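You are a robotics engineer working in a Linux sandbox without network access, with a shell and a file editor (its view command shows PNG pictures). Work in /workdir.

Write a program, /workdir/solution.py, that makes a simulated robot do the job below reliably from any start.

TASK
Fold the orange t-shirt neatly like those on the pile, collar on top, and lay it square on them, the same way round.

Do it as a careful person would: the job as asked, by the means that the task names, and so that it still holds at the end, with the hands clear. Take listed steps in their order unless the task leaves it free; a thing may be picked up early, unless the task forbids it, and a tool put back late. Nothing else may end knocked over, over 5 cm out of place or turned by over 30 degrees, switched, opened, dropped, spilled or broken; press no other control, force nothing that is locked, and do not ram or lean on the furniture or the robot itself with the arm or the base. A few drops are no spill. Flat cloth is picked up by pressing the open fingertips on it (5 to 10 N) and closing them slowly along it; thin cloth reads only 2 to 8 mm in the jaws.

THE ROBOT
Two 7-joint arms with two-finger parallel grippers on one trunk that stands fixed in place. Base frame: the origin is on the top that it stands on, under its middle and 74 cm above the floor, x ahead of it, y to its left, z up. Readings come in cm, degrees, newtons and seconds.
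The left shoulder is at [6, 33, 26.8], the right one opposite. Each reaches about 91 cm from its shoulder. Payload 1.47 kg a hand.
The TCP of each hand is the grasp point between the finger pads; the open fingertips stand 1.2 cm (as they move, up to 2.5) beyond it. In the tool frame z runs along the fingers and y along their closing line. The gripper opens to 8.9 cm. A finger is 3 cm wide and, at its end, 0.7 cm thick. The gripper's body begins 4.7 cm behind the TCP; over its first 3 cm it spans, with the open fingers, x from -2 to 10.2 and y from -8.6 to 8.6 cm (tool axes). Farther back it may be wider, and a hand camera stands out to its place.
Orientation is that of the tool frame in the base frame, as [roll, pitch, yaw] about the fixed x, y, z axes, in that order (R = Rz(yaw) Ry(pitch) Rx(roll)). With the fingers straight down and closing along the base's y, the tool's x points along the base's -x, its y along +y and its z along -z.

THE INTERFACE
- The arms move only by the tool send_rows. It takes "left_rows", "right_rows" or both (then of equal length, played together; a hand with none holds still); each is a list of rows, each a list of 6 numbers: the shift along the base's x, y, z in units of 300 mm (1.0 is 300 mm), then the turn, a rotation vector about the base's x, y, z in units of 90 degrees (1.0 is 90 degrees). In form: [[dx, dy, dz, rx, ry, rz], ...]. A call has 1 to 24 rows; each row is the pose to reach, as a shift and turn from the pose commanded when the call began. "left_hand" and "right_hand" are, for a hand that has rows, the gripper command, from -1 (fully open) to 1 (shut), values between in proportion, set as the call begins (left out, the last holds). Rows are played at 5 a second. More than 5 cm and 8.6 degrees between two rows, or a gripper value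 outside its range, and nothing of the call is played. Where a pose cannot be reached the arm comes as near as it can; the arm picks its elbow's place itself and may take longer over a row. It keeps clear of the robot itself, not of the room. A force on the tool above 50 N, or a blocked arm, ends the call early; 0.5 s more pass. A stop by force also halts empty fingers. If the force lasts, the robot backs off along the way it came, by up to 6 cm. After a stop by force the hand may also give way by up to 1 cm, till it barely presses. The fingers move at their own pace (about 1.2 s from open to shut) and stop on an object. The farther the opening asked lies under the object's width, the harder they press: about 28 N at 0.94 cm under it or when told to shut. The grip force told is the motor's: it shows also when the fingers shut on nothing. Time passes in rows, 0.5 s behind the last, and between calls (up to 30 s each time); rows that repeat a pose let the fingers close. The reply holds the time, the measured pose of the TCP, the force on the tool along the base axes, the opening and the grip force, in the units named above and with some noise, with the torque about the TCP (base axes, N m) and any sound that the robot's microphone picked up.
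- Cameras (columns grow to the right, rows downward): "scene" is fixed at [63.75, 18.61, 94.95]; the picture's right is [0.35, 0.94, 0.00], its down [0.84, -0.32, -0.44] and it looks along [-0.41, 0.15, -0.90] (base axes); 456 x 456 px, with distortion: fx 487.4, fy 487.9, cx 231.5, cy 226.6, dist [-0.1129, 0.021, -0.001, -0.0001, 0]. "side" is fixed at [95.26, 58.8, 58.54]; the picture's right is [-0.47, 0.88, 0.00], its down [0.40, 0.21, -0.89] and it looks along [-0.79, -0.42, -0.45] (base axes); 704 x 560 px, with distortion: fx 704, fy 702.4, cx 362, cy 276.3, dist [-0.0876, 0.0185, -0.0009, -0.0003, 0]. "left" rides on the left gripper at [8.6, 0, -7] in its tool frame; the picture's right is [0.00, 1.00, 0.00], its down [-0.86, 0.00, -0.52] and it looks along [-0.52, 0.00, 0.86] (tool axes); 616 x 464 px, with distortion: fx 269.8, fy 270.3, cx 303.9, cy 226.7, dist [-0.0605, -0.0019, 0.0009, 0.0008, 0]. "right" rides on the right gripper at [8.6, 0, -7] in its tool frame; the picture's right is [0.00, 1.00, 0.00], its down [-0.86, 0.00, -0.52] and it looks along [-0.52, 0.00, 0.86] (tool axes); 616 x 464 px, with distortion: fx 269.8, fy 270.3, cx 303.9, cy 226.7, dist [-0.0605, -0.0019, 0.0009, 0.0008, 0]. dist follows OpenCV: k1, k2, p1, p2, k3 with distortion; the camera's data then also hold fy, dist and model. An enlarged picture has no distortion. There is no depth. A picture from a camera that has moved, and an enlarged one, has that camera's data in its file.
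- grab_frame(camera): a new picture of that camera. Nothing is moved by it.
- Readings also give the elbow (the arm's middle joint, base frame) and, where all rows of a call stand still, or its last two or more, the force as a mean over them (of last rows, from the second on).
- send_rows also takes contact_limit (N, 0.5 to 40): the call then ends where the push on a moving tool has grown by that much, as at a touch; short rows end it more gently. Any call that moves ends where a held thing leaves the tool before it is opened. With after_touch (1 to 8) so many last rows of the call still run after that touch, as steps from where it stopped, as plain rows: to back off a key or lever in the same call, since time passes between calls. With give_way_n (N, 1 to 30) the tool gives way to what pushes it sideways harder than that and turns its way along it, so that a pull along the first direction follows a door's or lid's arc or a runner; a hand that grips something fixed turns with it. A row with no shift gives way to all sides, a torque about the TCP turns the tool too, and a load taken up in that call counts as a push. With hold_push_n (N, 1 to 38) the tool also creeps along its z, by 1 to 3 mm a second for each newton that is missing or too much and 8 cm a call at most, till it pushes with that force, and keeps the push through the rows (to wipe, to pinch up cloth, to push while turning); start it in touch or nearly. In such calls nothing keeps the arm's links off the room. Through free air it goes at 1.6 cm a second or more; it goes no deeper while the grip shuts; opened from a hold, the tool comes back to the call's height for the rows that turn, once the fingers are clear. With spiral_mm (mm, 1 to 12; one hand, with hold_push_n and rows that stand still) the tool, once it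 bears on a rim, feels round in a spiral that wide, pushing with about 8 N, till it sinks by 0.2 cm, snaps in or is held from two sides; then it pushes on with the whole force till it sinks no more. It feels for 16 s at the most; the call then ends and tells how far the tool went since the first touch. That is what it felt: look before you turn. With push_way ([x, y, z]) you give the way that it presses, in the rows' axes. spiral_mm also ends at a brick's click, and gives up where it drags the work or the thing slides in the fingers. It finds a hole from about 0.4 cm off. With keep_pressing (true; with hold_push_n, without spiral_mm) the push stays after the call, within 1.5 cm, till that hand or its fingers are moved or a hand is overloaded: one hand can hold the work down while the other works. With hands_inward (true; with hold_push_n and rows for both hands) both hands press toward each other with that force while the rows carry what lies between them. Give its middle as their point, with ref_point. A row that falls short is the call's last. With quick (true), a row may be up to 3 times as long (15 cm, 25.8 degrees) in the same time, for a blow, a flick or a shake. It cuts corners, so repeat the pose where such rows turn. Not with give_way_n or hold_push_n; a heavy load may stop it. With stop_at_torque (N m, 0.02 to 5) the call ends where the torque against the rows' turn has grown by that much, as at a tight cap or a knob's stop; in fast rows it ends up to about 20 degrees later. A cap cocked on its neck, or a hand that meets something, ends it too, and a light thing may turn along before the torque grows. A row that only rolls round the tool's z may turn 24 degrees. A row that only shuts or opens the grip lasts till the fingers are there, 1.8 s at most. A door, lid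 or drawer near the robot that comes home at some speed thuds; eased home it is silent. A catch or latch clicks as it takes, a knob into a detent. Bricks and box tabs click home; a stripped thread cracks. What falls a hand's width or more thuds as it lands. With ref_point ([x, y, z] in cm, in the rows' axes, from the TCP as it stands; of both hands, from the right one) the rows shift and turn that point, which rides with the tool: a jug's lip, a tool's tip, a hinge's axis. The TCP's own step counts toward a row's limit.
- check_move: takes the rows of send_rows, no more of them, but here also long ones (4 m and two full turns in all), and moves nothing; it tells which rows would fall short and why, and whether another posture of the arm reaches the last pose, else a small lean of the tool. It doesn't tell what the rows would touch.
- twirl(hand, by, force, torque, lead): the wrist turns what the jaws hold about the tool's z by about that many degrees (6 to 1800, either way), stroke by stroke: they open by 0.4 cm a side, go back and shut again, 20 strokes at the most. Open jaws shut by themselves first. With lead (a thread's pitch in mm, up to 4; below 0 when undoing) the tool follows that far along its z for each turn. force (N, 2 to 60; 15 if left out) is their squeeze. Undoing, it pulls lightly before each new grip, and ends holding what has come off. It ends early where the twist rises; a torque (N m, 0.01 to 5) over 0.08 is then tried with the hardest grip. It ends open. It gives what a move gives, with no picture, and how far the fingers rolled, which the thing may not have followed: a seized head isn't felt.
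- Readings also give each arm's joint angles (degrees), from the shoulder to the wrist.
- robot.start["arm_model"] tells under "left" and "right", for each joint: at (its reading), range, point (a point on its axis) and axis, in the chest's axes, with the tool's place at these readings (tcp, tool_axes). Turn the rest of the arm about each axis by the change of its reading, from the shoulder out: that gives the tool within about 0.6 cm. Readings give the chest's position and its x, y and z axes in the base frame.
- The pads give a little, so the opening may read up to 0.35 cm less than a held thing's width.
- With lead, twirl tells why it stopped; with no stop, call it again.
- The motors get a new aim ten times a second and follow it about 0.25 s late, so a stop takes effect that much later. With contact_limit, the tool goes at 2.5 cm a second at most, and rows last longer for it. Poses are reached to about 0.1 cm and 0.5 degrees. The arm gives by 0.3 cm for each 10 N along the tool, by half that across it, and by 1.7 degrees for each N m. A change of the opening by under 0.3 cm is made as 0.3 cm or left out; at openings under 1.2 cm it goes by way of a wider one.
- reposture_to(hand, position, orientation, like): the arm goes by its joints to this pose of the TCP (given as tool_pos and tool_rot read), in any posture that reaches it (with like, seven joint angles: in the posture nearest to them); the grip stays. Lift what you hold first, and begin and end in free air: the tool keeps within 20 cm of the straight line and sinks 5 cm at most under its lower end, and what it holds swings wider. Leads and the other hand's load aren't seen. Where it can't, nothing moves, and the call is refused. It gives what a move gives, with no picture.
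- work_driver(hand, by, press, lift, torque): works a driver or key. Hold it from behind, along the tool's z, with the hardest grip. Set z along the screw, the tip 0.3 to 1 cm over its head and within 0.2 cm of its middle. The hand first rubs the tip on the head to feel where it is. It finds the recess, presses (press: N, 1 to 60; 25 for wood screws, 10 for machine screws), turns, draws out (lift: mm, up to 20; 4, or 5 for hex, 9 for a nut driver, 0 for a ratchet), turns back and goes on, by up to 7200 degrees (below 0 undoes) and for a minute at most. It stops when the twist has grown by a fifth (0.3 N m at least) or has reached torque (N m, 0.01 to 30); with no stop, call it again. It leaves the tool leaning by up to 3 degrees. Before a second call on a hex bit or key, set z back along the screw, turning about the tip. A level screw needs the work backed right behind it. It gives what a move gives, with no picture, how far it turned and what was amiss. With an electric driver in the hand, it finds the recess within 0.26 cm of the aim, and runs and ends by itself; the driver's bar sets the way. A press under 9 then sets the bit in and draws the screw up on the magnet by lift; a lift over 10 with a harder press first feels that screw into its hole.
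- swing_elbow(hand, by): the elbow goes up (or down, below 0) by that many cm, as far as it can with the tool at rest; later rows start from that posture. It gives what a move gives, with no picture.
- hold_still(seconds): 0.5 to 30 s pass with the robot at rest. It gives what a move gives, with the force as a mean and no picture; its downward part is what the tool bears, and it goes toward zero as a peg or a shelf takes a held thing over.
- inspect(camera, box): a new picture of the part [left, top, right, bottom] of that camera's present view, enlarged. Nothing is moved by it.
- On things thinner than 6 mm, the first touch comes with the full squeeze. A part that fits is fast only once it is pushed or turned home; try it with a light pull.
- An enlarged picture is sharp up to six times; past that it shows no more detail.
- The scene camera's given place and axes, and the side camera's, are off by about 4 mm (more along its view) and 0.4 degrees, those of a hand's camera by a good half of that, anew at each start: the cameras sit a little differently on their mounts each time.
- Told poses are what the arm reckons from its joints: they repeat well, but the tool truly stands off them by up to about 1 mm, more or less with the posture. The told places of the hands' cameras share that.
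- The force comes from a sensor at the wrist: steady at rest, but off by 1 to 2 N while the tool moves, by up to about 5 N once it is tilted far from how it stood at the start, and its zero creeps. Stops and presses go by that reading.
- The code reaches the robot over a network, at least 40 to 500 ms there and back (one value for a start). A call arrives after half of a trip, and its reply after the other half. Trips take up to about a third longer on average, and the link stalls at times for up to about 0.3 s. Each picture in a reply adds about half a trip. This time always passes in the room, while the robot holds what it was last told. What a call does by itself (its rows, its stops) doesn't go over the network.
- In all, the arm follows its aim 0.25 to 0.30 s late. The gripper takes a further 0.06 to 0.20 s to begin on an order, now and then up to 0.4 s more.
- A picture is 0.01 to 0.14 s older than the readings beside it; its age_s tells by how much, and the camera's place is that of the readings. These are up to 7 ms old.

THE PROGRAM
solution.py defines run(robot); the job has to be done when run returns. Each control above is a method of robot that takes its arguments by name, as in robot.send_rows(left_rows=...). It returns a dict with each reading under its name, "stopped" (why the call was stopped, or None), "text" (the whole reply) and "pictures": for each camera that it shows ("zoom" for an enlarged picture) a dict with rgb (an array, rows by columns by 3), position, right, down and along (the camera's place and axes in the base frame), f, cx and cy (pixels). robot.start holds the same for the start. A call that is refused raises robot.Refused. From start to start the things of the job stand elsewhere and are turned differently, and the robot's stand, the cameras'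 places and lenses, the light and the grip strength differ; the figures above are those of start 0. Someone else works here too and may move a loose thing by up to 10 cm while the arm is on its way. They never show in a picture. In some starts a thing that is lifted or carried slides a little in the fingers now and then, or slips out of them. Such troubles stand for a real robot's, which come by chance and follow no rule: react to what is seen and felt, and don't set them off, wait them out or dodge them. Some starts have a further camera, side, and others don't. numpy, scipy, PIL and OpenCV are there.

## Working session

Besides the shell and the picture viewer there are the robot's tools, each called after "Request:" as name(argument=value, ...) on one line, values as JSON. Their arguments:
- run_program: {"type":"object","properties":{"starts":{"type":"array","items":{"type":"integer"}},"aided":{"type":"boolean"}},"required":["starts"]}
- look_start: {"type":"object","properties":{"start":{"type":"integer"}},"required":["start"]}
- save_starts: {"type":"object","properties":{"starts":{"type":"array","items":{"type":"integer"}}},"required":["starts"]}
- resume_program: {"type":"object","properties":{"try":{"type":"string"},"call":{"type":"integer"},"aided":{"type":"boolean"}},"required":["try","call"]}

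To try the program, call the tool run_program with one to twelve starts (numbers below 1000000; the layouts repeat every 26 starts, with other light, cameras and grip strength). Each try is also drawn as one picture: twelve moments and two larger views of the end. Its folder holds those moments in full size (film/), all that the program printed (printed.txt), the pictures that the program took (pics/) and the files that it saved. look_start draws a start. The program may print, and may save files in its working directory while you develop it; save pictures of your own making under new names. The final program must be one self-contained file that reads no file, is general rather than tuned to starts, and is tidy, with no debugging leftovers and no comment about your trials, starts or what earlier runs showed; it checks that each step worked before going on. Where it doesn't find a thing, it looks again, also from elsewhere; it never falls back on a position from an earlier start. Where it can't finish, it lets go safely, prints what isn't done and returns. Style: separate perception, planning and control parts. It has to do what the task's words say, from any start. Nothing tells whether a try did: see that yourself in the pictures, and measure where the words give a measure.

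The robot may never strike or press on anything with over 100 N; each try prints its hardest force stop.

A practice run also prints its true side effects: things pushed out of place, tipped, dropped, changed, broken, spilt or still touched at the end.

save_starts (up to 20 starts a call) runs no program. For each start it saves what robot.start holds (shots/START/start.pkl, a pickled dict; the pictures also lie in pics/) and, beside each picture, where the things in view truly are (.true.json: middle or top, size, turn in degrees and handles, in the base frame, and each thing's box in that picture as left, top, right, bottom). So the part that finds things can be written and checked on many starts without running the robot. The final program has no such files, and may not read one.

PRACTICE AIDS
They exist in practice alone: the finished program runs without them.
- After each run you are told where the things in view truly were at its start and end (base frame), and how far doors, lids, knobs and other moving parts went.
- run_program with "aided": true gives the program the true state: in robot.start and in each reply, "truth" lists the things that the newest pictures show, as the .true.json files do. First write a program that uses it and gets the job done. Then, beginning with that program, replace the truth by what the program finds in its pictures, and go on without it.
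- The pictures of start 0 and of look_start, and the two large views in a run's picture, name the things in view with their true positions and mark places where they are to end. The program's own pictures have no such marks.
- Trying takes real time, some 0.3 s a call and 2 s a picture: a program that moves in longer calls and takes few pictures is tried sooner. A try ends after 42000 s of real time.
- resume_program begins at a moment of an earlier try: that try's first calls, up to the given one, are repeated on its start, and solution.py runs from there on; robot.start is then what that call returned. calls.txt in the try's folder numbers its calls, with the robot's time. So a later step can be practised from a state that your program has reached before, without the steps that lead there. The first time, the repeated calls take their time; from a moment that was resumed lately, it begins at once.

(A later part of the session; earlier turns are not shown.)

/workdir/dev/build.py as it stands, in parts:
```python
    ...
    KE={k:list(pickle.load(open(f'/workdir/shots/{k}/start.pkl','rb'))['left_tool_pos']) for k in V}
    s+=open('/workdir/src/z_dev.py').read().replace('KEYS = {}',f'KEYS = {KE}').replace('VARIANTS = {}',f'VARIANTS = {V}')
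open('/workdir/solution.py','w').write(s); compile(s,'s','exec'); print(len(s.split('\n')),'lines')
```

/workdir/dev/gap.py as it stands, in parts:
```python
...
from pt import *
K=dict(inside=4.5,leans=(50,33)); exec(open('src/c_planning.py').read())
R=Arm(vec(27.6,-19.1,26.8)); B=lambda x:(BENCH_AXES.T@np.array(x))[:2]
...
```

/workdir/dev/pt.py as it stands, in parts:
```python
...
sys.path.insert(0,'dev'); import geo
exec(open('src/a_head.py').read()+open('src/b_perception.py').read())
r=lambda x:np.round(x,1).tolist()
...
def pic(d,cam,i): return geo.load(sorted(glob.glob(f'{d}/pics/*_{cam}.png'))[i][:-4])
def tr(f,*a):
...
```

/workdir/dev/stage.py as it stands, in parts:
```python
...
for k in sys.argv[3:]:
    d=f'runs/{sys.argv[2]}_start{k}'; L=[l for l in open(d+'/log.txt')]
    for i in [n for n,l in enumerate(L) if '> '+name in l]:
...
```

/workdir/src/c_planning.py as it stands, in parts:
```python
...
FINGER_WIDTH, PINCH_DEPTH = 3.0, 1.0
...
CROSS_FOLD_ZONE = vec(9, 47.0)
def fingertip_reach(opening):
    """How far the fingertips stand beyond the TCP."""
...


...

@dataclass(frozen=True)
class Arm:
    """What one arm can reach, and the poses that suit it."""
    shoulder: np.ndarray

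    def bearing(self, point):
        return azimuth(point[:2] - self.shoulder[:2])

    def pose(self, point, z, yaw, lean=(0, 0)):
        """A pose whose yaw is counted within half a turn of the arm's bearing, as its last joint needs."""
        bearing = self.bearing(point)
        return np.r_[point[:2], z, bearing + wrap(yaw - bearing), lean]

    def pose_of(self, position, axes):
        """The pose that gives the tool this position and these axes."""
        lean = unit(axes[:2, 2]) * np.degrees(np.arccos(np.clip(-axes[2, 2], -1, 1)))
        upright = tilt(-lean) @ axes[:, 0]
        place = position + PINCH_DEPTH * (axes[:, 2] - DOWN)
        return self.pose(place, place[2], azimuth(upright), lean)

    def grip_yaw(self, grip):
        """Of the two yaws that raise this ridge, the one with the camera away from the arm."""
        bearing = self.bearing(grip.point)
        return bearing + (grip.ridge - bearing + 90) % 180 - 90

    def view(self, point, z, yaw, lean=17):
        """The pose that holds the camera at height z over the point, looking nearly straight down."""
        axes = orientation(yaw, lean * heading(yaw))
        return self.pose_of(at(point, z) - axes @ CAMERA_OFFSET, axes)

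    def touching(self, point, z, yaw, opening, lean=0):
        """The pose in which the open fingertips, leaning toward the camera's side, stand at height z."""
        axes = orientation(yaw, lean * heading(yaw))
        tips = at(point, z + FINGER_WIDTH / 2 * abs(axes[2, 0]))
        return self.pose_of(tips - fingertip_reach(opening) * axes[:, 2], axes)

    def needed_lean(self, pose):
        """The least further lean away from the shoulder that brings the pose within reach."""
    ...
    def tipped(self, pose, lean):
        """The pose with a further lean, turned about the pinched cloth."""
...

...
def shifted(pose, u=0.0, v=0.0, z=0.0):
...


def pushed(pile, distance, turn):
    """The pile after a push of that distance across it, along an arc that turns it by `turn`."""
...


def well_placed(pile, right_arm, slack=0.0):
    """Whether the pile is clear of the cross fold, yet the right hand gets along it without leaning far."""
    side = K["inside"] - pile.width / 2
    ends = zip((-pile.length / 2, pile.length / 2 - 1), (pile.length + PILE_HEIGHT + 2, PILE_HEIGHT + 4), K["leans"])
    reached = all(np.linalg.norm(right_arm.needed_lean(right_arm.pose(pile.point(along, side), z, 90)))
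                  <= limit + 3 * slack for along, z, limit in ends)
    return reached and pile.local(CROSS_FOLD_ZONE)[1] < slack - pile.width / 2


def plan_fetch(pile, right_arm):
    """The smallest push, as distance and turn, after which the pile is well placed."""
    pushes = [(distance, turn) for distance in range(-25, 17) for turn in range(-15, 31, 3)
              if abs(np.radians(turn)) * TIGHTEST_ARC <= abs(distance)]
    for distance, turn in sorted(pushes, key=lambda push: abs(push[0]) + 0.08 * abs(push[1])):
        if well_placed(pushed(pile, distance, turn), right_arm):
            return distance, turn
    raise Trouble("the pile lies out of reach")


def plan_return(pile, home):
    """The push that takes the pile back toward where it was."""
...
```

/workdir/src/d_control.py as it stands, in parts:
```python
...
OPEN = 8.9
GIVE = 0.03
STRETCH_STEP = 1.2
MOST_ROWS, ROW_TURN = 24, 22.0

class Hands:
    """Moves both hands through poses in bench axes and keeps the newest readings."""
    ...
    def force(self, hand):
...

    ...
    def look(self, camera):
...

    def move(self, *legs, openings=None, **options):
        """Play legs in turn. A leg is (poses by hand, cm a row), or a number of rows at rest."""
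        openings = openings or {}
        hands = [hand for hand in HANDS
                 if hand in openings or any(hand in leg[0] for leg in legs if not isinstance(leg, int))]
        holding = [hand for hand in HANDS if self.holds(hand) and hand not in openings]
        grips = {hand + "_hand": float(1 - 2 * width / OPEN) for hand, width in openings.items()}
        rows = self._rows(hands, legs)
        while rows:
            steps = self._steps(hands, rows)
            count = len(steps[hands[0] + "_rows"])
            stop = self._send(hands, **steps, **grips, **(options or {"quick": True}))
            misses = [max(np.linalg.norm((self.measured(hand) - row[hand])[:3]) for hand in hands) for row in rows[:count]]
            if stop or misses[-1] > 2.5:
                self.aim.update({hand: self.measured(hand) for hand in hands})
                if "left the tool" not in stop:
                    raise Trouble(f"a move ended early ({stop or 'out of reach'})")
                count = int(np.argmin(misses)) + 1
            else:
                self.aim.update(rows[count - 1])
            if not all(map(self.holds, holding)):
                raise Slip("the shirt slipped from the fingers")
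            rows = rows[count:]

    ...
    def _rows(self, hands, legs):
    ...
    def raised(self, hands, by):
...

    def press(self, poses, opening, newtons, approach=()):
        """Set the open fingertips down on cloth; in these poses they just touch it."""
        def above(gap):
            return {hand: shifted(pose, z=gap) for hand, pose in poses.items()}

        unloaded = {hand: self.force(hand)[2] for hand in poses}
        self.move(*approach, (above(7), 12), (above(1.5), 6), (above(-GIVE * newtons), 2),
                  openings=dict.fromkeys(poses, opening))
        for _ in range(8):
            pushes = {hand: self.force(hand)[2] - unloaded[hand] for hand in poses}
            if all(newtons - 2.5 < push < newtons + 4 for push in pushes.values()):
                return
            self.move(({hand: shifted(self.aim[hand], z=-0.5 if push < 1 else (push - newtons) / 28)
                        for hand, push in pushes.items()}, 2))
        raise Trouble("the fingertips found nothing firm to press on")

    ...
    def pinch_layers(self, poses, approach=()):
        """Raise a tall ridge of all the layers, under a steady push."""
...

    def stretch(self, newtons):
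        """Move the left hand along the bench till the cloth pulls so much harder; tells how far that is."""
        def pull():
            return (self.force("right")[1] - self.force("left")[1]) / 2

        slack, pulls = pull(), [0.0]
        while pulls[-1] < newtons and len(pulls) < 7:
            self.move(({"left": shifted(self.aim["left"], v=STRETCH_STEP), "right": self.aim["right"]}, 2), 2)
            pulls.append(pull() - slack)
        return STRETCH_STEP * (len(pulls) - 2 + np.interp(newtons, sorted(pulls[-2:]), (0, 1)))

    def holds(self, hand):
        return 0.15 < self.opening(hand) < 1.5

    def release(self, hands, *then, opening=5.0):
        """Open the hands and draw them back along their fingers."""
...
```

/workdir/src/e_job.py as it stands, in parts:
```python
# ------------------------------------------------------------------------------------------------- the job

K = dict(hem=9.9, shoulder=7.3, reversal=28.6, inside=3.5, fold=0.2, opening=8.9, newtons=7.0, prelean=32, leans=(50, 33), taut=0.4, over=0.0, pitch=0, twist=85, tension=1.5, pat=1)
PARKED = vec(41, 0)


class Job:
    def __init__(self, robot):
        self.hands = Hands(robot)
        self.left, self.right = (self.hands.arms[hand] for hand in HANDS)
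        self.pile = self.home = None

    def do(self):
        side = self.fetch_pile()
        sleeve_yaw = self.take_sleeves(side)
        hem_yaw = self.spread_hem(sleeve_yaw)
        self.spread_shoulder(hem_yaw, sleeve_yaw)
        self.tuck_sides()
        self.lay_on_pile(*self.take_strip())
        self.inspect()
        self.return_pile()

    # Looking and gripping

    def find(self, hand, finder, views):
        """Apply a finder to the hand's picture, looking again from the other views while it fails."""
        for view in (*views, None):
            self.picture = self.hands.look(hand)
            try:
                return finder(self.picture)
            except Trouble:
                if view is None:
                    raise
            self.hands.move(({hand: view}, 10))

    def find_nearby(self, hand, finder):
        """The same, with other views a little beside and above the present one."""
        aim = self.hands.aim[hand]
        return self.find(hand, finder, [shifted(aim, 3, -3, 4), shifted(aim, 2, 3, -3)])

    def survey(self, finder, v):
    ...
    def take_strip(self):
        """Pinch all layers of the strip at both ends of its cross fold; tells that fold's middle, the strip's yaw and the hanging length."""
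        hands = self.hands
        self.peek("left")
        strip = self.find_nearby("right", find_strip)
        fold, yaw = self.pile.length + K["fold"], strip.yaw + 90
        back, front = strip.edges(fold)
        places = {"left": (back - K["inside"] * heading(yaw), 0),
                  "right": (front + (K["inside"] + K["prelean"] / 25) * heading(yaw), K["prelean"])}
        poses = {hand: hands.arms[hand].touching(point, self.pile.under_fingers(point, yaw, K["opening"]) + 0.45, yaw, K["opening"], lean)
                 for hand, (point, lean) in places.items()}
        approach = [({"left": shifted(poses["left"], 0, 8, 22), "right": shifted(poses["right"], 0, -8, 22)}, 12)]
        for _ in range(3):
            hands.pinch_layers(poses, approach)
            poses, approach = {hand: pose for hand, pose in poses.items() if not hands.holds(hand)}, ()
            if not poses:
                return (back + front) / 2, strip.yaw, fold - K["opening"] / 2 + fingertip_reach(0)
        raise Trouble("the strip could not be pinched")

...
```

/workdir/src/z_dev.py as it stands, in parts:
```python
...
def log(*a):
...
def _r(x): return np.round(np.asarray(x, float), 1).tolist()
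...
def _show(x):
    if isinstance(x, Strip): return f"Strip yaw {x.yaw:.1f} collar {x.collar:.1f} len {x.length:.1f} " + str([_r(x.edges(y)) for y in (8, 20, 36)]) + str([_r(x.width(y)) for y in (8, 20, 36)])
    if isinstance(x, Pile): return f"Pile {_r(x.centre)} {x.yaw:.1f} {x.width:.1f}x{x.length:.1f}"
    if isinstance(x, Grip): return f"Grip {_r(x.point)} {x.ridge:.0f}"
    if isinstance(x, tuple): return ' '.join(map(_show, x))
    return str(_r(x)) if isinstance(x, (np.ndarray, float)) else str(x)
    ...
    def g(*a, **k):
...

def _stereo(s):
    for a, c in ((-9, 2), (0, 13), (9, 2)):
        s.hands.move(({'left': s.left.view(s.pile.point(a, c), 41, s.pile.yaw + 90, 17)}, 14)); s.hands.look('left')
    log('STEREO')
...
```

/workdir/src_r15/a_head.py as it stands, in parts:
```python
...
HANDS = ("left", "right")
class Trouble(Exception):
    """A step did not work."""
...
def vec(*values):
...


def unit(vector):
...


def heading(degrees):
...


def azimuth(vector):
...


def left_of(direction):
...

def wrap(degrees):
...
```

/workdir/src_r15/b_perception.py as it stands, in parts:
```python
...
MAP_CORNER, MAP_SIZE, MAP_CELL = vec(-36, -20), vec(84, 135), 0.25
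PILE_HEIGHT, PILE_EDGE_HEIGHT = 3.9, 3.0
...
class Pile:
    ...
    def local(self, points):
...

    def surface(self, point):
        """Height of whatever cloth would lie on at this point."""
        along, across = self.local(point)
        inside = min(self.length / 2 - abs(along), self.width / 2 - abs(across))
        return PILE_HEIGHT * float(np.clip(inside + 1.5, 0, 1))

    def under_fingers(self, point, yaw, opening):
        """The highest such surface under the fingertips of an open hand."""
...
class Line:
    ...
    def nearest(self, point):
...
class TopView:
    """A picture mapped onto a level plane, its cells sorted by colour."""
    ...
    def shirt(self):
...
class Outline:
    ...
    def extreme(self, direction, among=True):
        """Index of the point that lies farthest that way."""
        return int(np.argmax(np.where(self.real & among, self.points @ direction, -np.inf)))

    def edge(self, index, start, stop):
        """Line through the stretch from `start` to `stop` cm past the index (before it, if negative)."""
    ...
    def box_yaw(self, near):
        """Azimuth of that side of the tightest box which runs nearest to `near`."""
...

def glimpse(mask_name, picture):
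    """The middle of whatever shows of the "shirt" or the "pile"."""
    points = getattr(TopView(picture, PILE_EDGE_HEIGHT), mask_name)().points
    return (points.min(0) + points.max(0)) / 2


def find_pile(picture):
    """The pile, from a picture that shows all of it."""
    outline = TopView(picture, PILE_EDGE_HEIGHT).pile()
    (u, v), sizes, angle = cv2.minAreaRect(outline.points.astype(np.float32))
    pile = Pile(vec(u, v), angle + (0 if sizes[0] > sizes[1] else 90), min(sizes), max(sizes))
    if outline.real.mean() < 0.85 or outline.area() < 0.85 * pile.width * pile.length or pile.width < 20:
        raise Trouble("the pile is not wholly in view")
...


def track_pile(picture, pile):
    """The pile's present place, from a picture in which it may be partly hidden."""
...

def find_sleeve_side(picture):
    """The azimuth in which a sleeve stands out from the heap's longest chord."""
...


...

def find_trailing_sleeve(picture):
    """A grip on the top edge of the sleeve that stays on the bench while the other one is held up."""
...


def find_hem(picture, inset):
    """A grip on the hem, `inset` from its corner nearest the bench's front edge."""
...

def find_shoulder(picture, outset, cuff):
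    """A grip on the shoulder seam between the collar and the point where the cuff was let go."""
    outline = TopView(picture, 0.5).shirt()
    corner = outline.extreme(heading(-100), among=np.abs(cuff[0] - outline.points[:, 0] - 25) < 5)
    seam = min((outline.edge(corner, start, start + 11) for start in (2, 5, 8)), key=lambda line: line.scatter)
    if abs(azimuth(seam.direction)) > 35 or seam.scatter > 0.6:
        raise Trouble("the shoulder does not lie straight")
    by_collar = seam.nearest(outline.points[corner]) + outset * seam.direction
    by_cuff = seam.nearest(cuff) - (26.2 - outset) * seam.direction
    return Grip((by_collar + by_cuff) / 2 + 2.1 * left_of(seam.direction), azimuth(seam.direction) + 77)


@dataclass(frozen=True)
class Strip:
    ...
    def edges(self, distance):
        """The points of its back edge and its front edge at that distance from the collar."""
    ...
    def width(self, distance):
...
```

```bash
cd /workdir; cat > /tmp/t.py <<'E'
import sys,re; sys.path.insert(0,'dev')
from pt import *
cuff=vec(35,15)
for k in(2,5,9,13):
    d=f'runs/017_start{k}'; p=pic(d,'right',2); o=TopView(p,.5).shirt(); s=''
    for a in(-100,-115,-125,-135):
        c=o.extreme(heading(a),among=np.abs(cuff[0]-o.points[:,0]-27)<6); s+=f' {a}:{r(o.points[c])}'
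    c=o.extreme(heading(-120),among=np.abs(cuff[0]-o.points[:,0]-27)<6); L=o.edge(c,3,13); L2=o.edge(c,16,26)
    print(k,s,'seam',r(azimuth(L.direction)),round(L.scatter,2),'sleeve',r(azimuth(L2.direction)),'foot',r(L.nearest(o.points[c])), re.findall(r'find_shoulder (.*)',open(d+'/log.txt').read()))
E
python3 /tmp/t.py; python3 dev/stage.py find_hem 017 2 5 9 13; cp out/a.png out/b.png;  python3 dev/stage.py find_loose_sleeve 017 20 13 9 5; cp out/a.png out/c.png; python3 dev/stage.py find_trailing_sleeve 017 2 5 9 13; cat > dev/cat.py <<'E'
import cv2,sys,numpy as np
I=[cv2.imread(f'/workdir/out/{n}.png') for n in sys.argv[1]]; W=int(sys.argv[2]) if sys.argv[2:] else 1400
cv2.imwrite('/workdir/out/a.png',np.vstack([cv2.resize(i,(W,int(i.shape[0]*W/i.shape[1])),interpolation=cv2.INTER_AREA) for i in I]))
E
python3 dev/cat.py cab 1500
```

```text
2  -100:[6.2, 11.0] -115:[6.2, 11.0] -125:[6.2, 11.0] -135:[6.0, 11.2] seam -0.5 0.08 sleeve 10.4 foot [6.2, 12.0] ['Grip [14.8, 14.1] 77']
5  -100:[5.9, 12.8] -115:[5.9, 12.8] -125:[5.7, 12.9] -135:[5.7, 12.9] seam -2.9 0.07 sleeve 7.7 foot [5.7, 13.3] ['Grip [14.7, 14.9] 74']
9  -100:[7.0, 12.0] -115:[6.8, 12.1] -125:[6.8, 12.1] -135:[2.8, 15.7] seam -0.6 0.07 sleeve 8.3 foot [6.8, 12.1] ['Grip [15.2, 14.1] 77']
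13  -100:[6.5, 12.5] -115:[6.5, 12.5] -125:[6.5, 12.5] -135:[6.3, 12.7] seam -3.0 0.06 sleeve 7.9 foot [6.5, 12.7] ['Grip [15.0, 14.3] 75']
```

View /workdir/out/a.png

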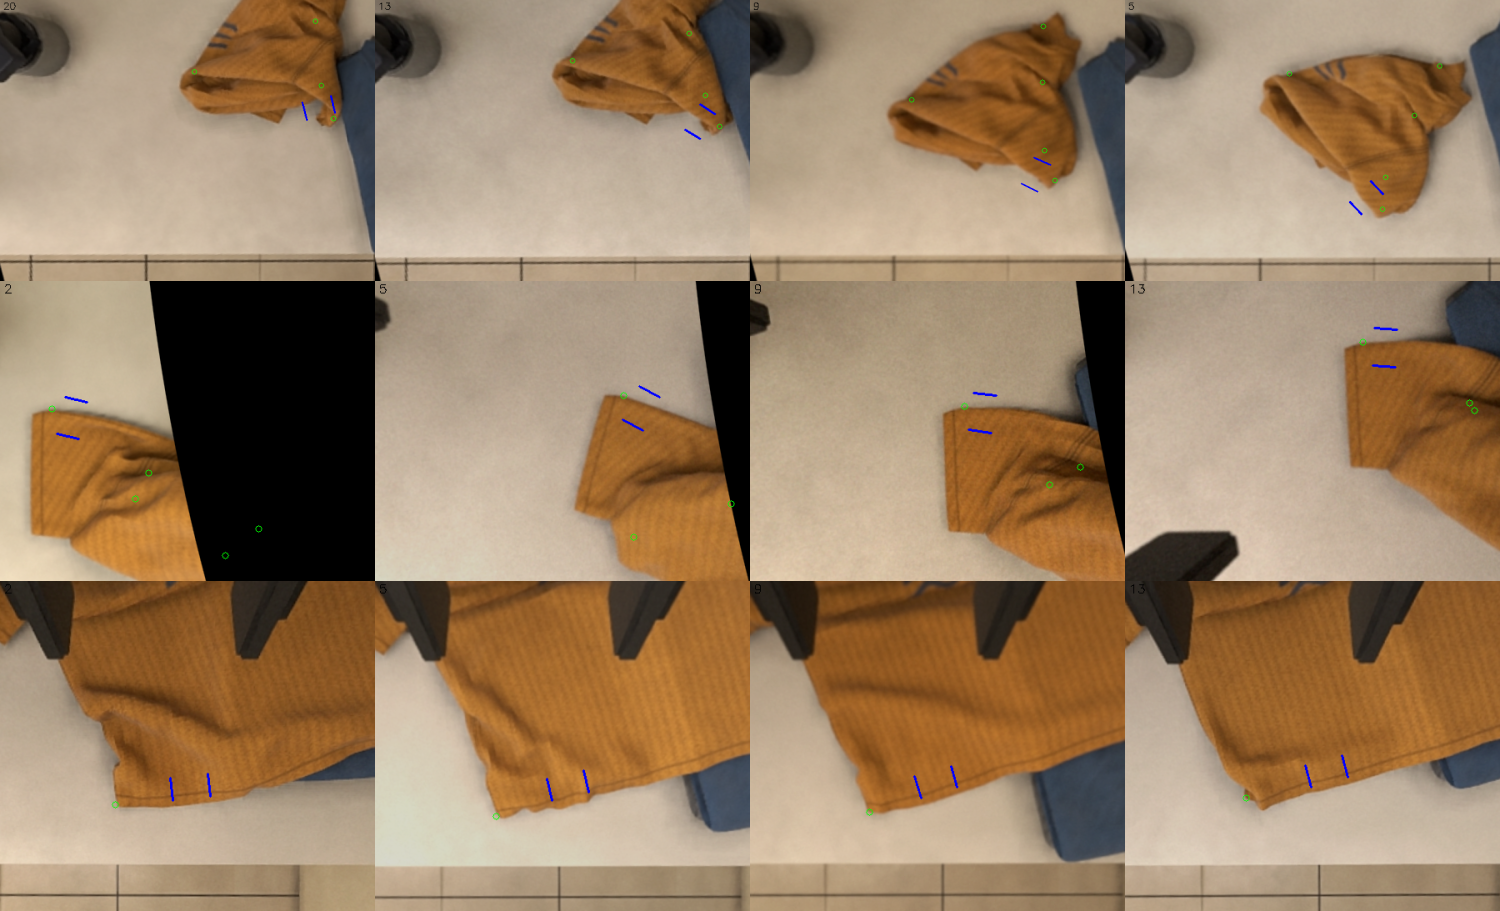

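```bash
cd /workdir; python3 - <<'E'
import re
def sub(f,a,b):
    s=open(f).read(); assert s.count(a)==1,(f,a,s.count(a)); open(f,'w').write(s.replace(a,b))
def cut(f,a,b,new=''):
    s=open(f).read(); i=s.index(a); j=s.index(b,i) if b else len(s); open(f,'w').write(s[:i]+new+s[j:])
B='src/b_perception.py'; D='src/d_control.py'; P='src/c_planning.py'
cut(B,'def glimpse','def find_pile')
sub(B,'''    def surface(self, point):
        """Height of whatever cloth would lie on at this point."""
        along, across = self.local(point)
        inside = min(self.length / 2 - abs(along), self.width / 2 - abs(across))
        return PILE_HEIGHT * float(np.clip(inside + 1.5, 0, 1))
''','''    def clearance(self, point):
        """How far the point lies outside the pile."""
        along, across = self.local(point)
        return max(abs(along) - self.length / 2, abs(across) - self.width / 2)

    def surface(self, point):
        """Height of whatever cloth would lie on at this point."""
        return PILE_HEIGHT * float(np.clip(1.5 - self.clearance(point), 0, 1))
''')
sub(B,'''@dataclass(frozen=True)
class Grip:''','''@dataclass(frozen=True)
class Heap:
    """The crumpled shirt, with the tip of a loose sleeve and the azimuth in which that tip lies farthest out."""
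    middle: np.ndarray
    tip: np.ndarray
    side: float


@dataclass(frozen=True)
class Grip:''')
cut(B,'def find_sleeve_side','def find_trailing_sleeve','''def find_heap(picture):
    """The heap. Its loose sleeve is the lobe that stands out from its longest chord."""
    outline = TopView(picture, 1.5).shirt()
    if outline.real.mean() < 0.8:
        raise Trouble("the heap is not wholly in view")
    points = outline.points
    distances = np.linalg.norm(points[:, None] - points[None], axis=2)
    first, second = points[list(np.unravel_index(distances.argmax(), distances.shape))]
    heights = (points - first) @ left_of(unit(second - first))
    side = wrap(azimuth(second - first) + (90 if heights.max() > -heights.min() else -90) - 15)
    return Heap(points.mean(0), points[outline.extreme(heading(side))], side)


def find_loose_sleeve(picture, side):
    """A grip on the top edge of the sleeve whose tip lies farthest out on that side."""
    outline = TopView(picture, 1.5).shirt()
    corner = outline.extreme(heading(side))
    top = outline.edge(corner, -1.5, -9)
    point = top.nearest(outline.points[corner]) + 3.4 * top.direction - 0.2 * left_of(top.direction)
    return Grip(point, azimuth(-top.direction) + 5)


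''')
cut(B,'def find_shoulder','@dataclass(frozen=True)\nclass Strip','''def find_shoulder(picture, outset, cuff):
    """A grip on the shoulder seam, `outset` from the collar, which is sought a sleeve's length behind the cuff."""
    outline = TopView(picture, 0.5).shirt()
    corner = outline.extreme(heading(-115), among=np.abs(cuff[0] - outline.points[:, 0] - 28) < 3.5)
    seam = min((outline.edge(corner, start, start + 10) for start in (3, 6)), key=lambda line: line.scatter)
    if abs(azimuth(seam.direction)) > 35 or seam.scatter > 0.6:
        raise Trouble("the shoulder does not lie straight")
    point = seam.nearest(outline.points[corner]) + outset * seam.direction + 2.1 * left_of(seam.direction)
    return Grip(point, azimuth(seam.direction) + 77)


''')
cut(B,'@dataclass(frozen=True)\nclass Strip',None,'''@dataclass(frozen=True)
class CrossFold:
    """Where the strip, the shirt with both sides tucked under, is to be folded across."""
    middle: np.ndarray
    yaw: float
    width: float


def find_cross_fold(picture, distance):
    """The cross fold at that distance from the collar; its yaw is the azimuth from the collar to the hem."""
    outline = TopView(picture, 1.0).shirt()
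    points, yaw = outline.points[outline.real], outline.box_yaw(90)
    for _ in range(2):
        along, across = points @ heading(yaw), points @ heading(yaw + 90)
        body = np.abs(along - along.min() - 28) < 18
        halves = across < across.mean(), across > across.mean()
        if min((body & half).sum() for half in halves) * MAP_CELL < 20:
            raise Trouble("the strip is not wholly in view")
        axis = yaw
        yaw += np.degrees(np.mean([np.polyfit(along[body & half], across[body & half], 1)[0] for half in halves]))
    station = np.mean([along[half].min() for half in halves]) + distance
    sides = [across[half & (np.abs(along - station) < 3)] for half in halves]
    if min(map(len, sides)) < 5:
        raise Trouble("an edge of the strip is hidden")
    front, back = map(np.median, sides)
    return CrossFold(heading(axis) * station + heading(axis + 90) * (front + back) / 2, yaw, back - front)


def find_overhangs(picture, pile):
    """How far the folded shirt reaches past the pile's collar end, folded end, near side and far side."""
    outline = TopView(picture, PILE_HEIGHT + 1.7).shirt()
    if outline.real.mean() < 0.85:
        raise Trouble("the folded shirt is not wholly in view")
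    along, across = pile.local(outline.points)
    return vec(-along.min(), along.max(), -across.min(), across.max()) - np.repeat([pile.length, pile.width], 2) / 2
''')
sub(B,'''        """Index of the point that lies farthest that way."""
''','''        """Index of the point that lies farthest that way."""
        if not (self.real & among).any():
            raise Trouble("a corner of the shirt is hidden")
''')
cut(P,'def well_placed','def plan_fetch','''def well_placed(pile, right_arm, slack=0.0):
    """Whether the pile is clear of the cross fold, yet the right hand gets along it without leaning far."""
    ends = (-pile.length / 2, pile.length + PILE_HEIGHT + 1, 50), (pile.length / 2 - 2, PILE_HEIGHT + 4.5, 34)
    reached = all(np.linalg.norm(right_arm.needed_lean(right_arm.pose(pile.point(along, -pile.width / 4), z, 90)))
                  <= limit + 3 * slack for along, z, limit in ends)
    return reached and pile.local(CROSS_FOLD_ZONE)[1] < slack - pile.width / 2


''')
cut(D,'    def stretch','    def holds')
sub(D,'STRETCH_STEP = 1.2\n','')
cut(D,'        for _ in range(8):\n            pushes','        raise Trouble("the fingertips','''        before = dict.fromkeys(poses, -np.inf)
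        for _ in range(10):
            pushes = {hand: self.force(hand)[2] - unloaded[hand] for hand in poses}
            missing = {hand: newtons - push for hand, push in pushes.items() if not -4 < newtons - push < 2.5}
            if not missing:
                return
            yielding = {hand: lack > 0 and (pushes[hand] < 1 or pushes[hand] < before[hand] + 1) for hand, lack in missing.items()}
            self.move(({hand: shifted(self.aim[hand], z=-0.45 if yielding[hand] else -1.2 * GIVE * lack)
                        for hand, lack in missing.items()}, 2))
            before = pushes
''')
open('src/e_job.py','w').write('''# ------------------------------------------------------------------------------------------------- the job

K = dict(hem=10.6, shoulder=7.8, reversal=28.9, inside=4.2, fold=0.2, opening=8.9, newtons=8.0, prelean=42, taut=0.4, over=0.0, pitch=22)
PARKED = vec(41, 0)
TOLERANCE = 2.5


class Job:
    def __init__(self, robot):
        self.hands = Hands(robot)
        self.left, self.right = (self.hands.arms[hand] for hand in HANDS)
        self.pile = self.home = None
        self.undone = ["the shirt is not folded on the pile"]

    def do(self):
        heap = self.fetch_pile()
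        sleeve_yaw = self.take_sleeves(heap)
        hem_yaw = self.spread_hem(sleeve_yaw)
        self.spread_shoulder(hem_yaw, sleeve_yaw)
        self.tuck_sides()
        self.lay_on_pile(self.take_strip())
        self.check_result()
        self.return_pile()

    def let_go(self):
        """Lower what is held over the bench, open both hands and lift them clear."""
        hands = self.hands
        holding = {hand: hands.aim[hand] for hand in HANDS if hands.holds(hand)}
        with suppress(Trouble):
            if holding:
                back = min(0, 20 - max(pose[0] for pose in holding.values()))
                hands.move(({hand: shifted(pose, back, 0, min(0, 14 - pose[2])) for hand, pose in holding.items()}, 4))
        with suppress(Trouble):
            hands.release(HANDS)
            hands.move(({hand: shifted(pose, z=max(0, 28 - pose[2])) for hand, pose in hands.aim.items()}, 8))

    # Looking and gripping

    def find(self, hand, finder, views):
        """Apply a finder to the hand's picture, looking again from the other views while it fails."""
        for view in views:
            with suppress(Trouble):
                return finder(self.hands.look(hand))
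            self.hands.move(({hand: view}, 10))
        return finder(self.hands.look(hand))

    def find_nearby(self, hand, finder):
        """The same, with other views a little beside and above the present one."""
        aim = self.hands.aim[hand]
        return self.find(hand, finder, [shifted(aim, 3, -3, 4), shifted(aim, 2, 3, -3)])

    def survey(self, finder, v):
        """Apply a finder to a view from high above the bench, then to views from around that place along it."""
        self.hands.move(({"left": self.left.view(vec(11, 60), 58, 8), "right": self.right.pose(PARKED, 36, 100)}, 12))
        return self.find("left", finder, [self.left.view(vec(u, v + offset), 55, 8)
                                          for u, offset in ((20, 0), (21, 8), (19, -5))])

    def pinch(self, hand, grip, opening, thickness=0.2):
        """Pinch the shirt; tells whether the hand holds it."""
        arm = self.hands.arms[hand]
        yaw = arm.grip_yaw(grip)
        height = self.pile.under_fingers(grip.point, yaw, opening) + thickness
        self.hands.pinch(hand, arm.touching(grip.point, height, yaw, opening), opening)
        return self.hands.holds(hand)

    def take(self, hand, finder):
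        """Find a grip and pinch it; tells the hand's yaw that would point the raised ridge along the bench."""
        view = self.hands.aim[hand]
        for opening in (5, 6, 7):
            grip = self.find_nearby(hand, finder)
            if self.pinch(hand, grip, opening):
                return 90 + wrap(self.hands.aim[hand][3] - grip.ridge)
            self.hands.release([hand], ({hand: view}, 10))
        raise Trouble("the cloth could not be pinched")

    # The pile

    def push_pile(self, distance, turn):
        """Push one of the pile's long sides with the left hand's open fingers."""
        side, pile = -np.sign(distance), self.pile
        along = float(np.clip(300 * np.radians(turn) / distance, -9.5, 9.5))

        def beside(moved, gap, z):
            point = moved.point(along, side * (moved.width / 2 + FINGER_WIDTH / 2 + gap))
            return {"left": self.left.touching(point, z, moved.yaw + 90, OPEN, 16 if side < 0 else 0)}

        arc = [pushed(pile, distance * share, turn * share) for share in (0, 0.25, 0.5, 0.75, 1)]
        self.hands.move((beside(pile, 2.5, 14), 12), (beside(pile, 2.5, 0.7), 6),
                        *[(beside(moved, 0, 0.7), 2.2) for moved in arc],
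                        (beside(arc[-1], 2.5, 0.7), 3), (beside(arc[-1], 2.5, 14), 8), openings={"left": OPEN})
        self.pile = arc[-1]

    def fetch_pile(self):
        """Slide the pile to where both hands reach it, with the heap's sleeve out of its way; tells the heap."""
        self.pile = self.home = self.survey(find_pile, 70)
        heap = self.survey(find_heap, 30)
        for _ in range(3):
            if well_placed(self.pile, self.right, slack=1.7):
                return heap
            push = plan_fetch(self.pile, self.right)
            if pushed(self.pile, *push).clearance(heap.tip) < 1.5:
                heap = self.lay_sleeve_aside(heap)
            self.push_pile(*push)
            self.pile = self.survey(lambda picture: track_pile(picture, self.pile), 62)
        raise Trouble("the pile could not be brought within reach")

    def return_pile(self):
        """Slide the pile, with the shirt on it, back to where it was."""
        for _ in range(3):
            distance, turn = plan_return(self.pile, self.home)
            if abs(distance) < 2.5:
                return
            self.push_pile(distance, turn)
            collar, fold, near, far = self.overhangs()
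            self.pile = replace(self.pile, centre=self.pile.point((fold - collar) / 2, (far - near) / 2))
        raise Trouble("the pile does not slide back")

    def overhangs(self):
        self.hands.move(({"left": self.left.view(self.pile.centre, 50, self.pile.yaw + 90, 14),
                          "right": self.right.pose(PARKED, 36, 100)}, 12))
        return self.find_nearby("left", lambda picture: find_overhangs(picture, self.pile))

    def check_result(self):
        worst = np.abs(self.overhangs()).max()
        self.undone = [f"the shirt is {worst:.1f} cm off an edge of the pile"] if worst > TOLERANCE else []

    # Spreading and folding

    def take_loose_sleeve(self, heap):
        """Pinch the heap's loose sleeve with the left hand, after a second look from close by; tells the heap."""
        def finder(picture):
            return find_loose_sleeve(picture, heap.side)

        for opening in (6, 6, 7, 7):
            sighted = self.survey(finder, 30)
            self.hands.move(({"left": self.left.pose(sighted.point, 25, sighted.ridge)}, 12))
            grip = self.find_nearby("left", finder)
            if np.linalg.norm(grip.point - sighted.point) < 2.5 and self.pinch("left", grip, opening, 0.45):
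                return replace(heap, middle=heap.middle + grip.point + 3.4 * heading(grip.ridge) - heap.tip)
            self.hands.release(["left"])
        raise Trouble("the sleeve could not be pinched")

    def lay_sleeve_aside(self, heap):
        """Draw the loose sleeve out toward the bench's front edge and leave it there."""
        heap = self.take_loose_sleeve(heap)
        place = heap.middle + 23 * heading(-7)
        self.hands.move(({"left": self.left.pose(place, 6, -10)}, 3), ({"left": self.left.pose(place, 3.5, -10)}, 3))
        self.hands.release(["left"], (self.hands.raised(["left"], 18), 10))
        return Heap(heap.middle, place + 3.4 * heading(-10), -40)

    def take_sleeves(self, heap):
        """Lift one sleeve with the left hand, then take the other, which trails, with the right."""
        hands, middle = self.hands, self.take_loose_sleeve(heap).middle
        aloft = vec(min(middle[0] + 15, 26), middle[1] + 23)
        hands.move((hands.raised(["left"], 17), 7), ({"left": self.left.pose(aloft, 52, 70)}, 7),
                   ({"right": self.right.view(middle + vec(2, -4), 42, 100)}, 12))
        return self.take("right", find_trailing_sleeve)

    def spread_hem(self, sleeve_yaw):
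        """Hang the shirt from its sleeves, lay it down hem first, and move the left hand to the hem."""
        hands = self.hands

        def both(back, z):
            near = vec(32, 21) - back * heading(15)
            return {"left": self.left.pose(near + 60 * heading(105), z, 105),
                    "right": self.right.pose(near, z, sleeve_yaw + 15, (min(0, 12 - back), 0))}

        hands.move((hands.raised(["right"], 20), 7), (both(0, 60), 7), 4, (both(4, 55), 4), (both(26, 36), 5),
                   (both(29, 14), 5))
        hands.release(["left"], ({"left": self.left.view(vec(24, 38), 40, 0)}, 12), opening=6.0)
        return self.take("left", lambda picture: find_hem(picture, K["hem"]))

    def spread_shoulder(self, hem_yaw, sleeve_yaw):
        """Hang the shirt from hem and sleeve, lay it down, and move the right hand to the shoulder."""
        hands, cuff = self.hands, vec(35, 15)

        def both(u, z, span=56.2):
            return {"left": self.left.pose(vec(u, cuff[1] + span), z + 3, hem_yaw),
                    "right": self.right.pose(vec(u, cuff[1]), z, sleeve_yaw + 85, (min(0, u - 18) * 1.3, 0))}

        clear = {"left": shifted(hands.aim["left"], -3, 6, 17),
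                 "right": self.right.pose(vec(8, 13), 30, sleeve_yaw + 25)}
        hands.move((clear, 7), (both(12, 58, 53), 7), (both(12, 58), 2), 4, (both(5, 40), 6), (both(9, 27), 4.5),
                   (both(cuff[0], 4), 4))
        hands.release(["right"], ({"right": self.right.view(vec(17, 22), 38, 100)}, 12))
        self.take("right", lambda picture: find_shoulder(picture, K["shoulder"], cuff))

    def tuck_sides(self):
        """Hang the shirt from one side fold; lower it backward, then forward, so that both sides lie under."""
        hands, top = self.hands, K["reversal"]
        rise = 0.7 * self.pile.surface(vec(15, 70))

        def both(u, z, taper=0.0, span=62.3):
            lean, hem = min(0, u - 26) * 1.3, vec(u - taper, 9.5 + span)
            return {"left": self.left.pose(hem, max(z + rise, self.pile.under_fingers(hem, 90, 4.5) + 3.2), 90),
                    "right": self.right.pose(vec(u + lean / 60, 9.5), z, 90, (lean, 0))}

        hands.move((both(22, 22, span=60), 6), (both(26, 56.5), 7), 5, (both(24, top + 19.5), 4), (both(4.5, top), 4))
        hands.move((both(19.5, top - 15, 0.5), 4), (both(top + 2, 3.3, 1.0), 3.5))
        hands.release(HANDS, ({"left": self.left.view(vec(20, 54), 50, 90),
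                               "right": self.right.view(vec(20, 27), 48, 90)}, 12), opening=4.5)

    def take_strip(self):
        """Pinch all layers of the strip at both ends of its cross fold; tells that fold."""
        hands = self.hands
        self.peek("left")
        fold = self.find_nearby("right", lambda picture: find_cross_fold(picture, self.pile.length + K["fold"]))
        if abs(fold.width - self.pile.width) > 6:
            raise Trouble("the sides are not tucked under")
        yaw, reach = fold.yaw + 90, fold.width / 2 - K["inside"]

        def touching(hand, across, lean):
            point = fold.middle + across * heading(yaw)
            return hands.arms[hand].touching(point, self.pile.under_fingers(point, yaw, OPEN) + 0.45, yaw, OPEN, lean)

        poses = {"left": touching("left", reach, 0), "right": touching("right", K["prelean"] / 25 - reach, K["prelean"])}
        approach = [({"left": shifted(poses["left"], 0, 8, 22), "right": shifted(poses["right"], 0, -8, 22)}, 12)]
        for least in (0.52, 0.45, 0.3):
            hands.pinch_layers(poses, approach)
            poses, approach = {hand: pose for hand, pose in poses.items() if hands.opening(hand) < least}, ()
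            if not poses:
                return fold
            hands.move(3, openings=dict.fromkeys(poses, OPEN))
        raise Trouble("the strip could not be pinched")

    def lay_on_pile(self, fold):
        """Lift the strip till it hangs double, and lower it onto the pile collar first."""
        hands, yaw = self.hands, fold.yaw
        left, right = hands.aim["left"], hands.aim["right"]
        middle, span = (left[:2] + right[:2]) / 2, np.linalg.norm(left[:2] - right[:2]) + K["taut"]
        shift = (middle - fold.middle) @ heading(yaw + 90)

        def both(point, z, yaw):
            across = heading(yaw + 90)
            return {"left": self.left.pose(point + across * span / 2, z, yaw + 90),
                    "right": self.right.pose(point - across * span / 2, z, yaw + 90, K["prelean"] * across)}

        def over(along, height, pitch=0.0):
            poses = both(self.pile.point(along, shift), PILE_HEIGHT + height, self.pile.yaw)
            return {hand: hands.arms[hand].tipped(pose, -pitch * heading(self.pile.yaw)) for hand, pose in poses.items()}

        drop = self.pile.length + K["fold"] - OPEN / 2 + fingertip_reach(0)
        start, high, turn = -self.pile.length / 2 - 0.6, drop + 2.5, self.pile.yaw - yaw
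        hands.move((both(middle - 4 * heading(yaw), 15, yaw), 4), (both(middle - 6 * heading(yaw), 30, yaw), 4),
                   (both(middle - 5 * heading(yaw), PILE_HEIGHT + high, yaw), 4), 2)
        hands.move((both(vec(17, 47), PILE_HEIGHT + high, yaw + 0.25 * turn), 4),
                   (both(self.pile.point(start + 11, -4), PILE_HEIGHT + high, yaw + 0.75 * turn), 5),
                   (over(start, high), 3.5), 3)
        self.peek("side")
        with suppress(Trouble):
            self.pile = track_pile(hands.look("left"), self.pile)
        pitch, end = K["pitch"], self.pile.length / 2 - 2.4 + K["over"]
        hands.move((over(start, high), 3), (over(start + 1, drop - 1), 2.5), (over(start + drop - 19.5, 19, pitch / 3), 3.5),
                   (over(end - 5, 8, pitch), 3.5), (over(end, 4.5, pitch), 2.5))
        hands.release(HANDS, ({"right": shifted(hands.aim["right"], 0, -25, 22)}, 12), opening=4.0)

    def peek(self, camera):
        pass


def run(robot):
    job = Job(robot)
    try:
        job.do()
    except Trouble as trouble:
        job.let_go()
        job.undone.append(str(trouble))
    if job.home and np.linalg.norm(job.pile.centre - job.home.centre) > 5:
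        job.undone.append("the pile is not back in its place")
    print("Not done: " + "; ".join(job.undone) if job.undone else "The shirt lies folded on the pile.")
''')
Z='src/z_dev.py'
cut(Z,'\n\ndef _stereo',None,'\n')
sub(Z,'''    if isinstance(x, Strip): return f"Strip yaw {x.yaw:.1f} collar {x.collar:.1f} len {x.length:.1f} " + str([_r(x.edges(y)) for y in (8, 20, 36)]) + str([_r(x.width(y)) for y in (8, 20, 36)])
''','''    if isinstance(x, CrossFold): return f"Fold {_r(x.middle)} yaw {x.yaw:.1f} width {x.width:.1f}"
    if isinstance(x, Heap): return f"Heap {_r(x.middle)} tip {_r(x.tip)} side {x.side:.0f}"
''')
sub(D,'''        rows = self._rows(hands, legs)
''','''        rows = self._rows(hands, legs)
''')
E
sed -i 's/find_strip/find_cross_fold/' dev/strip.py; cat > dev/variants.py <<'E'
{
 20:dict(),
 24:dict(inside=4.6,prelean=46),
 12:dict(inside=4.2,prelean=38),
 17:dict(inside=3.8,prelean=42),
 6:dict(inside=4.6,prelean=42,taut=1.2),
}
E
python3 dev/build.py; cat > /tmp/t.py <<'E'
import sys,re; sys.path.insert(0,'dev')
from pt import *
for d in sorted(glob.glob('runs/01[57]_*')):
    h=tr(find_heap,pic(d,'left',2)); s=f'{d[5:]} {r(h.middle)} {r(h.tip)} {h.side:.0f}'; g=find_loose_sleeve(pic(d,'left',2),h.side); s+=f' {r(g.point+3.4*heading(g.ridge)-h.tip)}'
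    try: f=find_cross_fold(pic(d,'right',3),35.4); s+=f' fold {r(f.middle)} {f.yaw:.1f} {f.width:.1f}'; g=find_shoulder(pic(d,'right',2),7.8,vec(35,15)); s+=f' sh {r(g.point)}'
    except Exception as e: s+=' '+str(e)
    print(s)
E
python3 /tmp/t.py; sed -n '/def _rows/,/return rows/p' src/d_control.py | head -3
```

```text
964 lines
015_start1 [10.9, 32.8] [25.8, 39.7] 5 [-0.1, 0.0] fold [19.5, 41.6] 91.1 26.5 sh [16.0, 17.5]
015_start2 [11.6, 13.6] [25.0, 23.5] 16 [-0.4, 0.1] list index out of range
015_start20 [0.9, 43.0] [12.2, 54.6] 21 [0.1, -0.1] fold [19.0, 41.6] 90.9 28.0 sh [14.8, 18.3]
015_start24 [9.3, 43.6] [21.9, 54.3] 21 [-0.1, 0.0] fold [18.7, 41.1] 91.6 26.1 sh [17.3, 15.2]
015_start4 [14.0, 41.1] [29.5, 46.8] 1 [0.1, -0.1] fold [19.4, 40.2] 90.9 27.3 sh [12.7, 15.8]
017_start13 [1.2, 43.1] [14.0, 53.6] 15 [0.2, -0.2] fold [18.3, 42.0] 90.9 26.5 sh [14.4, 14.3]
017_start2 [11.6, 13.6] [25.0, 23.6] 16 [-0.3, 0.1] fold [19.3, 40.7] 91.1 25.5 sh [14.1, 14.1]
017_start20 [0.8, 42.9] [12.2, 54.6] 23 [0.1, -0.1] list index out of range
017_start5 [11.9, 36.0] [28.5, 37.5] -11 [-0.1, 0.2] fold [18.7, 41.8] 90.8 25.5 sh [13.8, 15.0]
017_start9 [9.7, 37.1] [23.5, 45.8] 13 [-0.2, 0.1] fold [18.8, 41.6] 92.3 24.9 sh [14.6, 14.1]
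    def _rows(self, hands, legs):
        rows = [{hand: self.aim[hand] for hand in hands}]
        for leg in legs:
```

```bash
cd /workdir && ls && wc -l src/*.py && cat dev/variants.py && cat dev/build.py
```

```text
dev
out
pics
runs
shots
solution.py
src
src_r11
src_r15
start0
   55 src/a_head.py
  288 src/b_perception.py
  127 src/c_planning.py
  149 src/d_control.py
  270 src/e_job.py
   74 src/z_dev.py
  963 total
{
 20:dict(),
 24:dict(inside=4.6,prelean=46),
 12:dict(inside=4.2,prelean=38),
 17:dict(inside=3.8,prelean=42),
 6:dict(inside=4.6,prelean=42,taut=1.2),
}
import pickle,glob,sys,os
s=''.join(open(f).read() for f in sorted(glob.glob('/workdir/src/[a-y]_*.py')))
if sys.argv[1:]!=['final']:
    V=eval(open('/workdir/dev/variants.py').read())
    KE={k:list(pickle.load(open(f'/workdir/shots/{k}/start.pkl','rb'))['left_tool_pos']) for k in V}
    s+=open('/workdir/src/z_dev.py').read().replace('KEYS = {}',f'KEYS = {KE}').replace('VARIANTS = {}',f'VARIANTS = {V}')
open('/workdir/solution.py','w').write(s); compile(s,'s','exec'); print(len(s.split('\n')),'lines')
```

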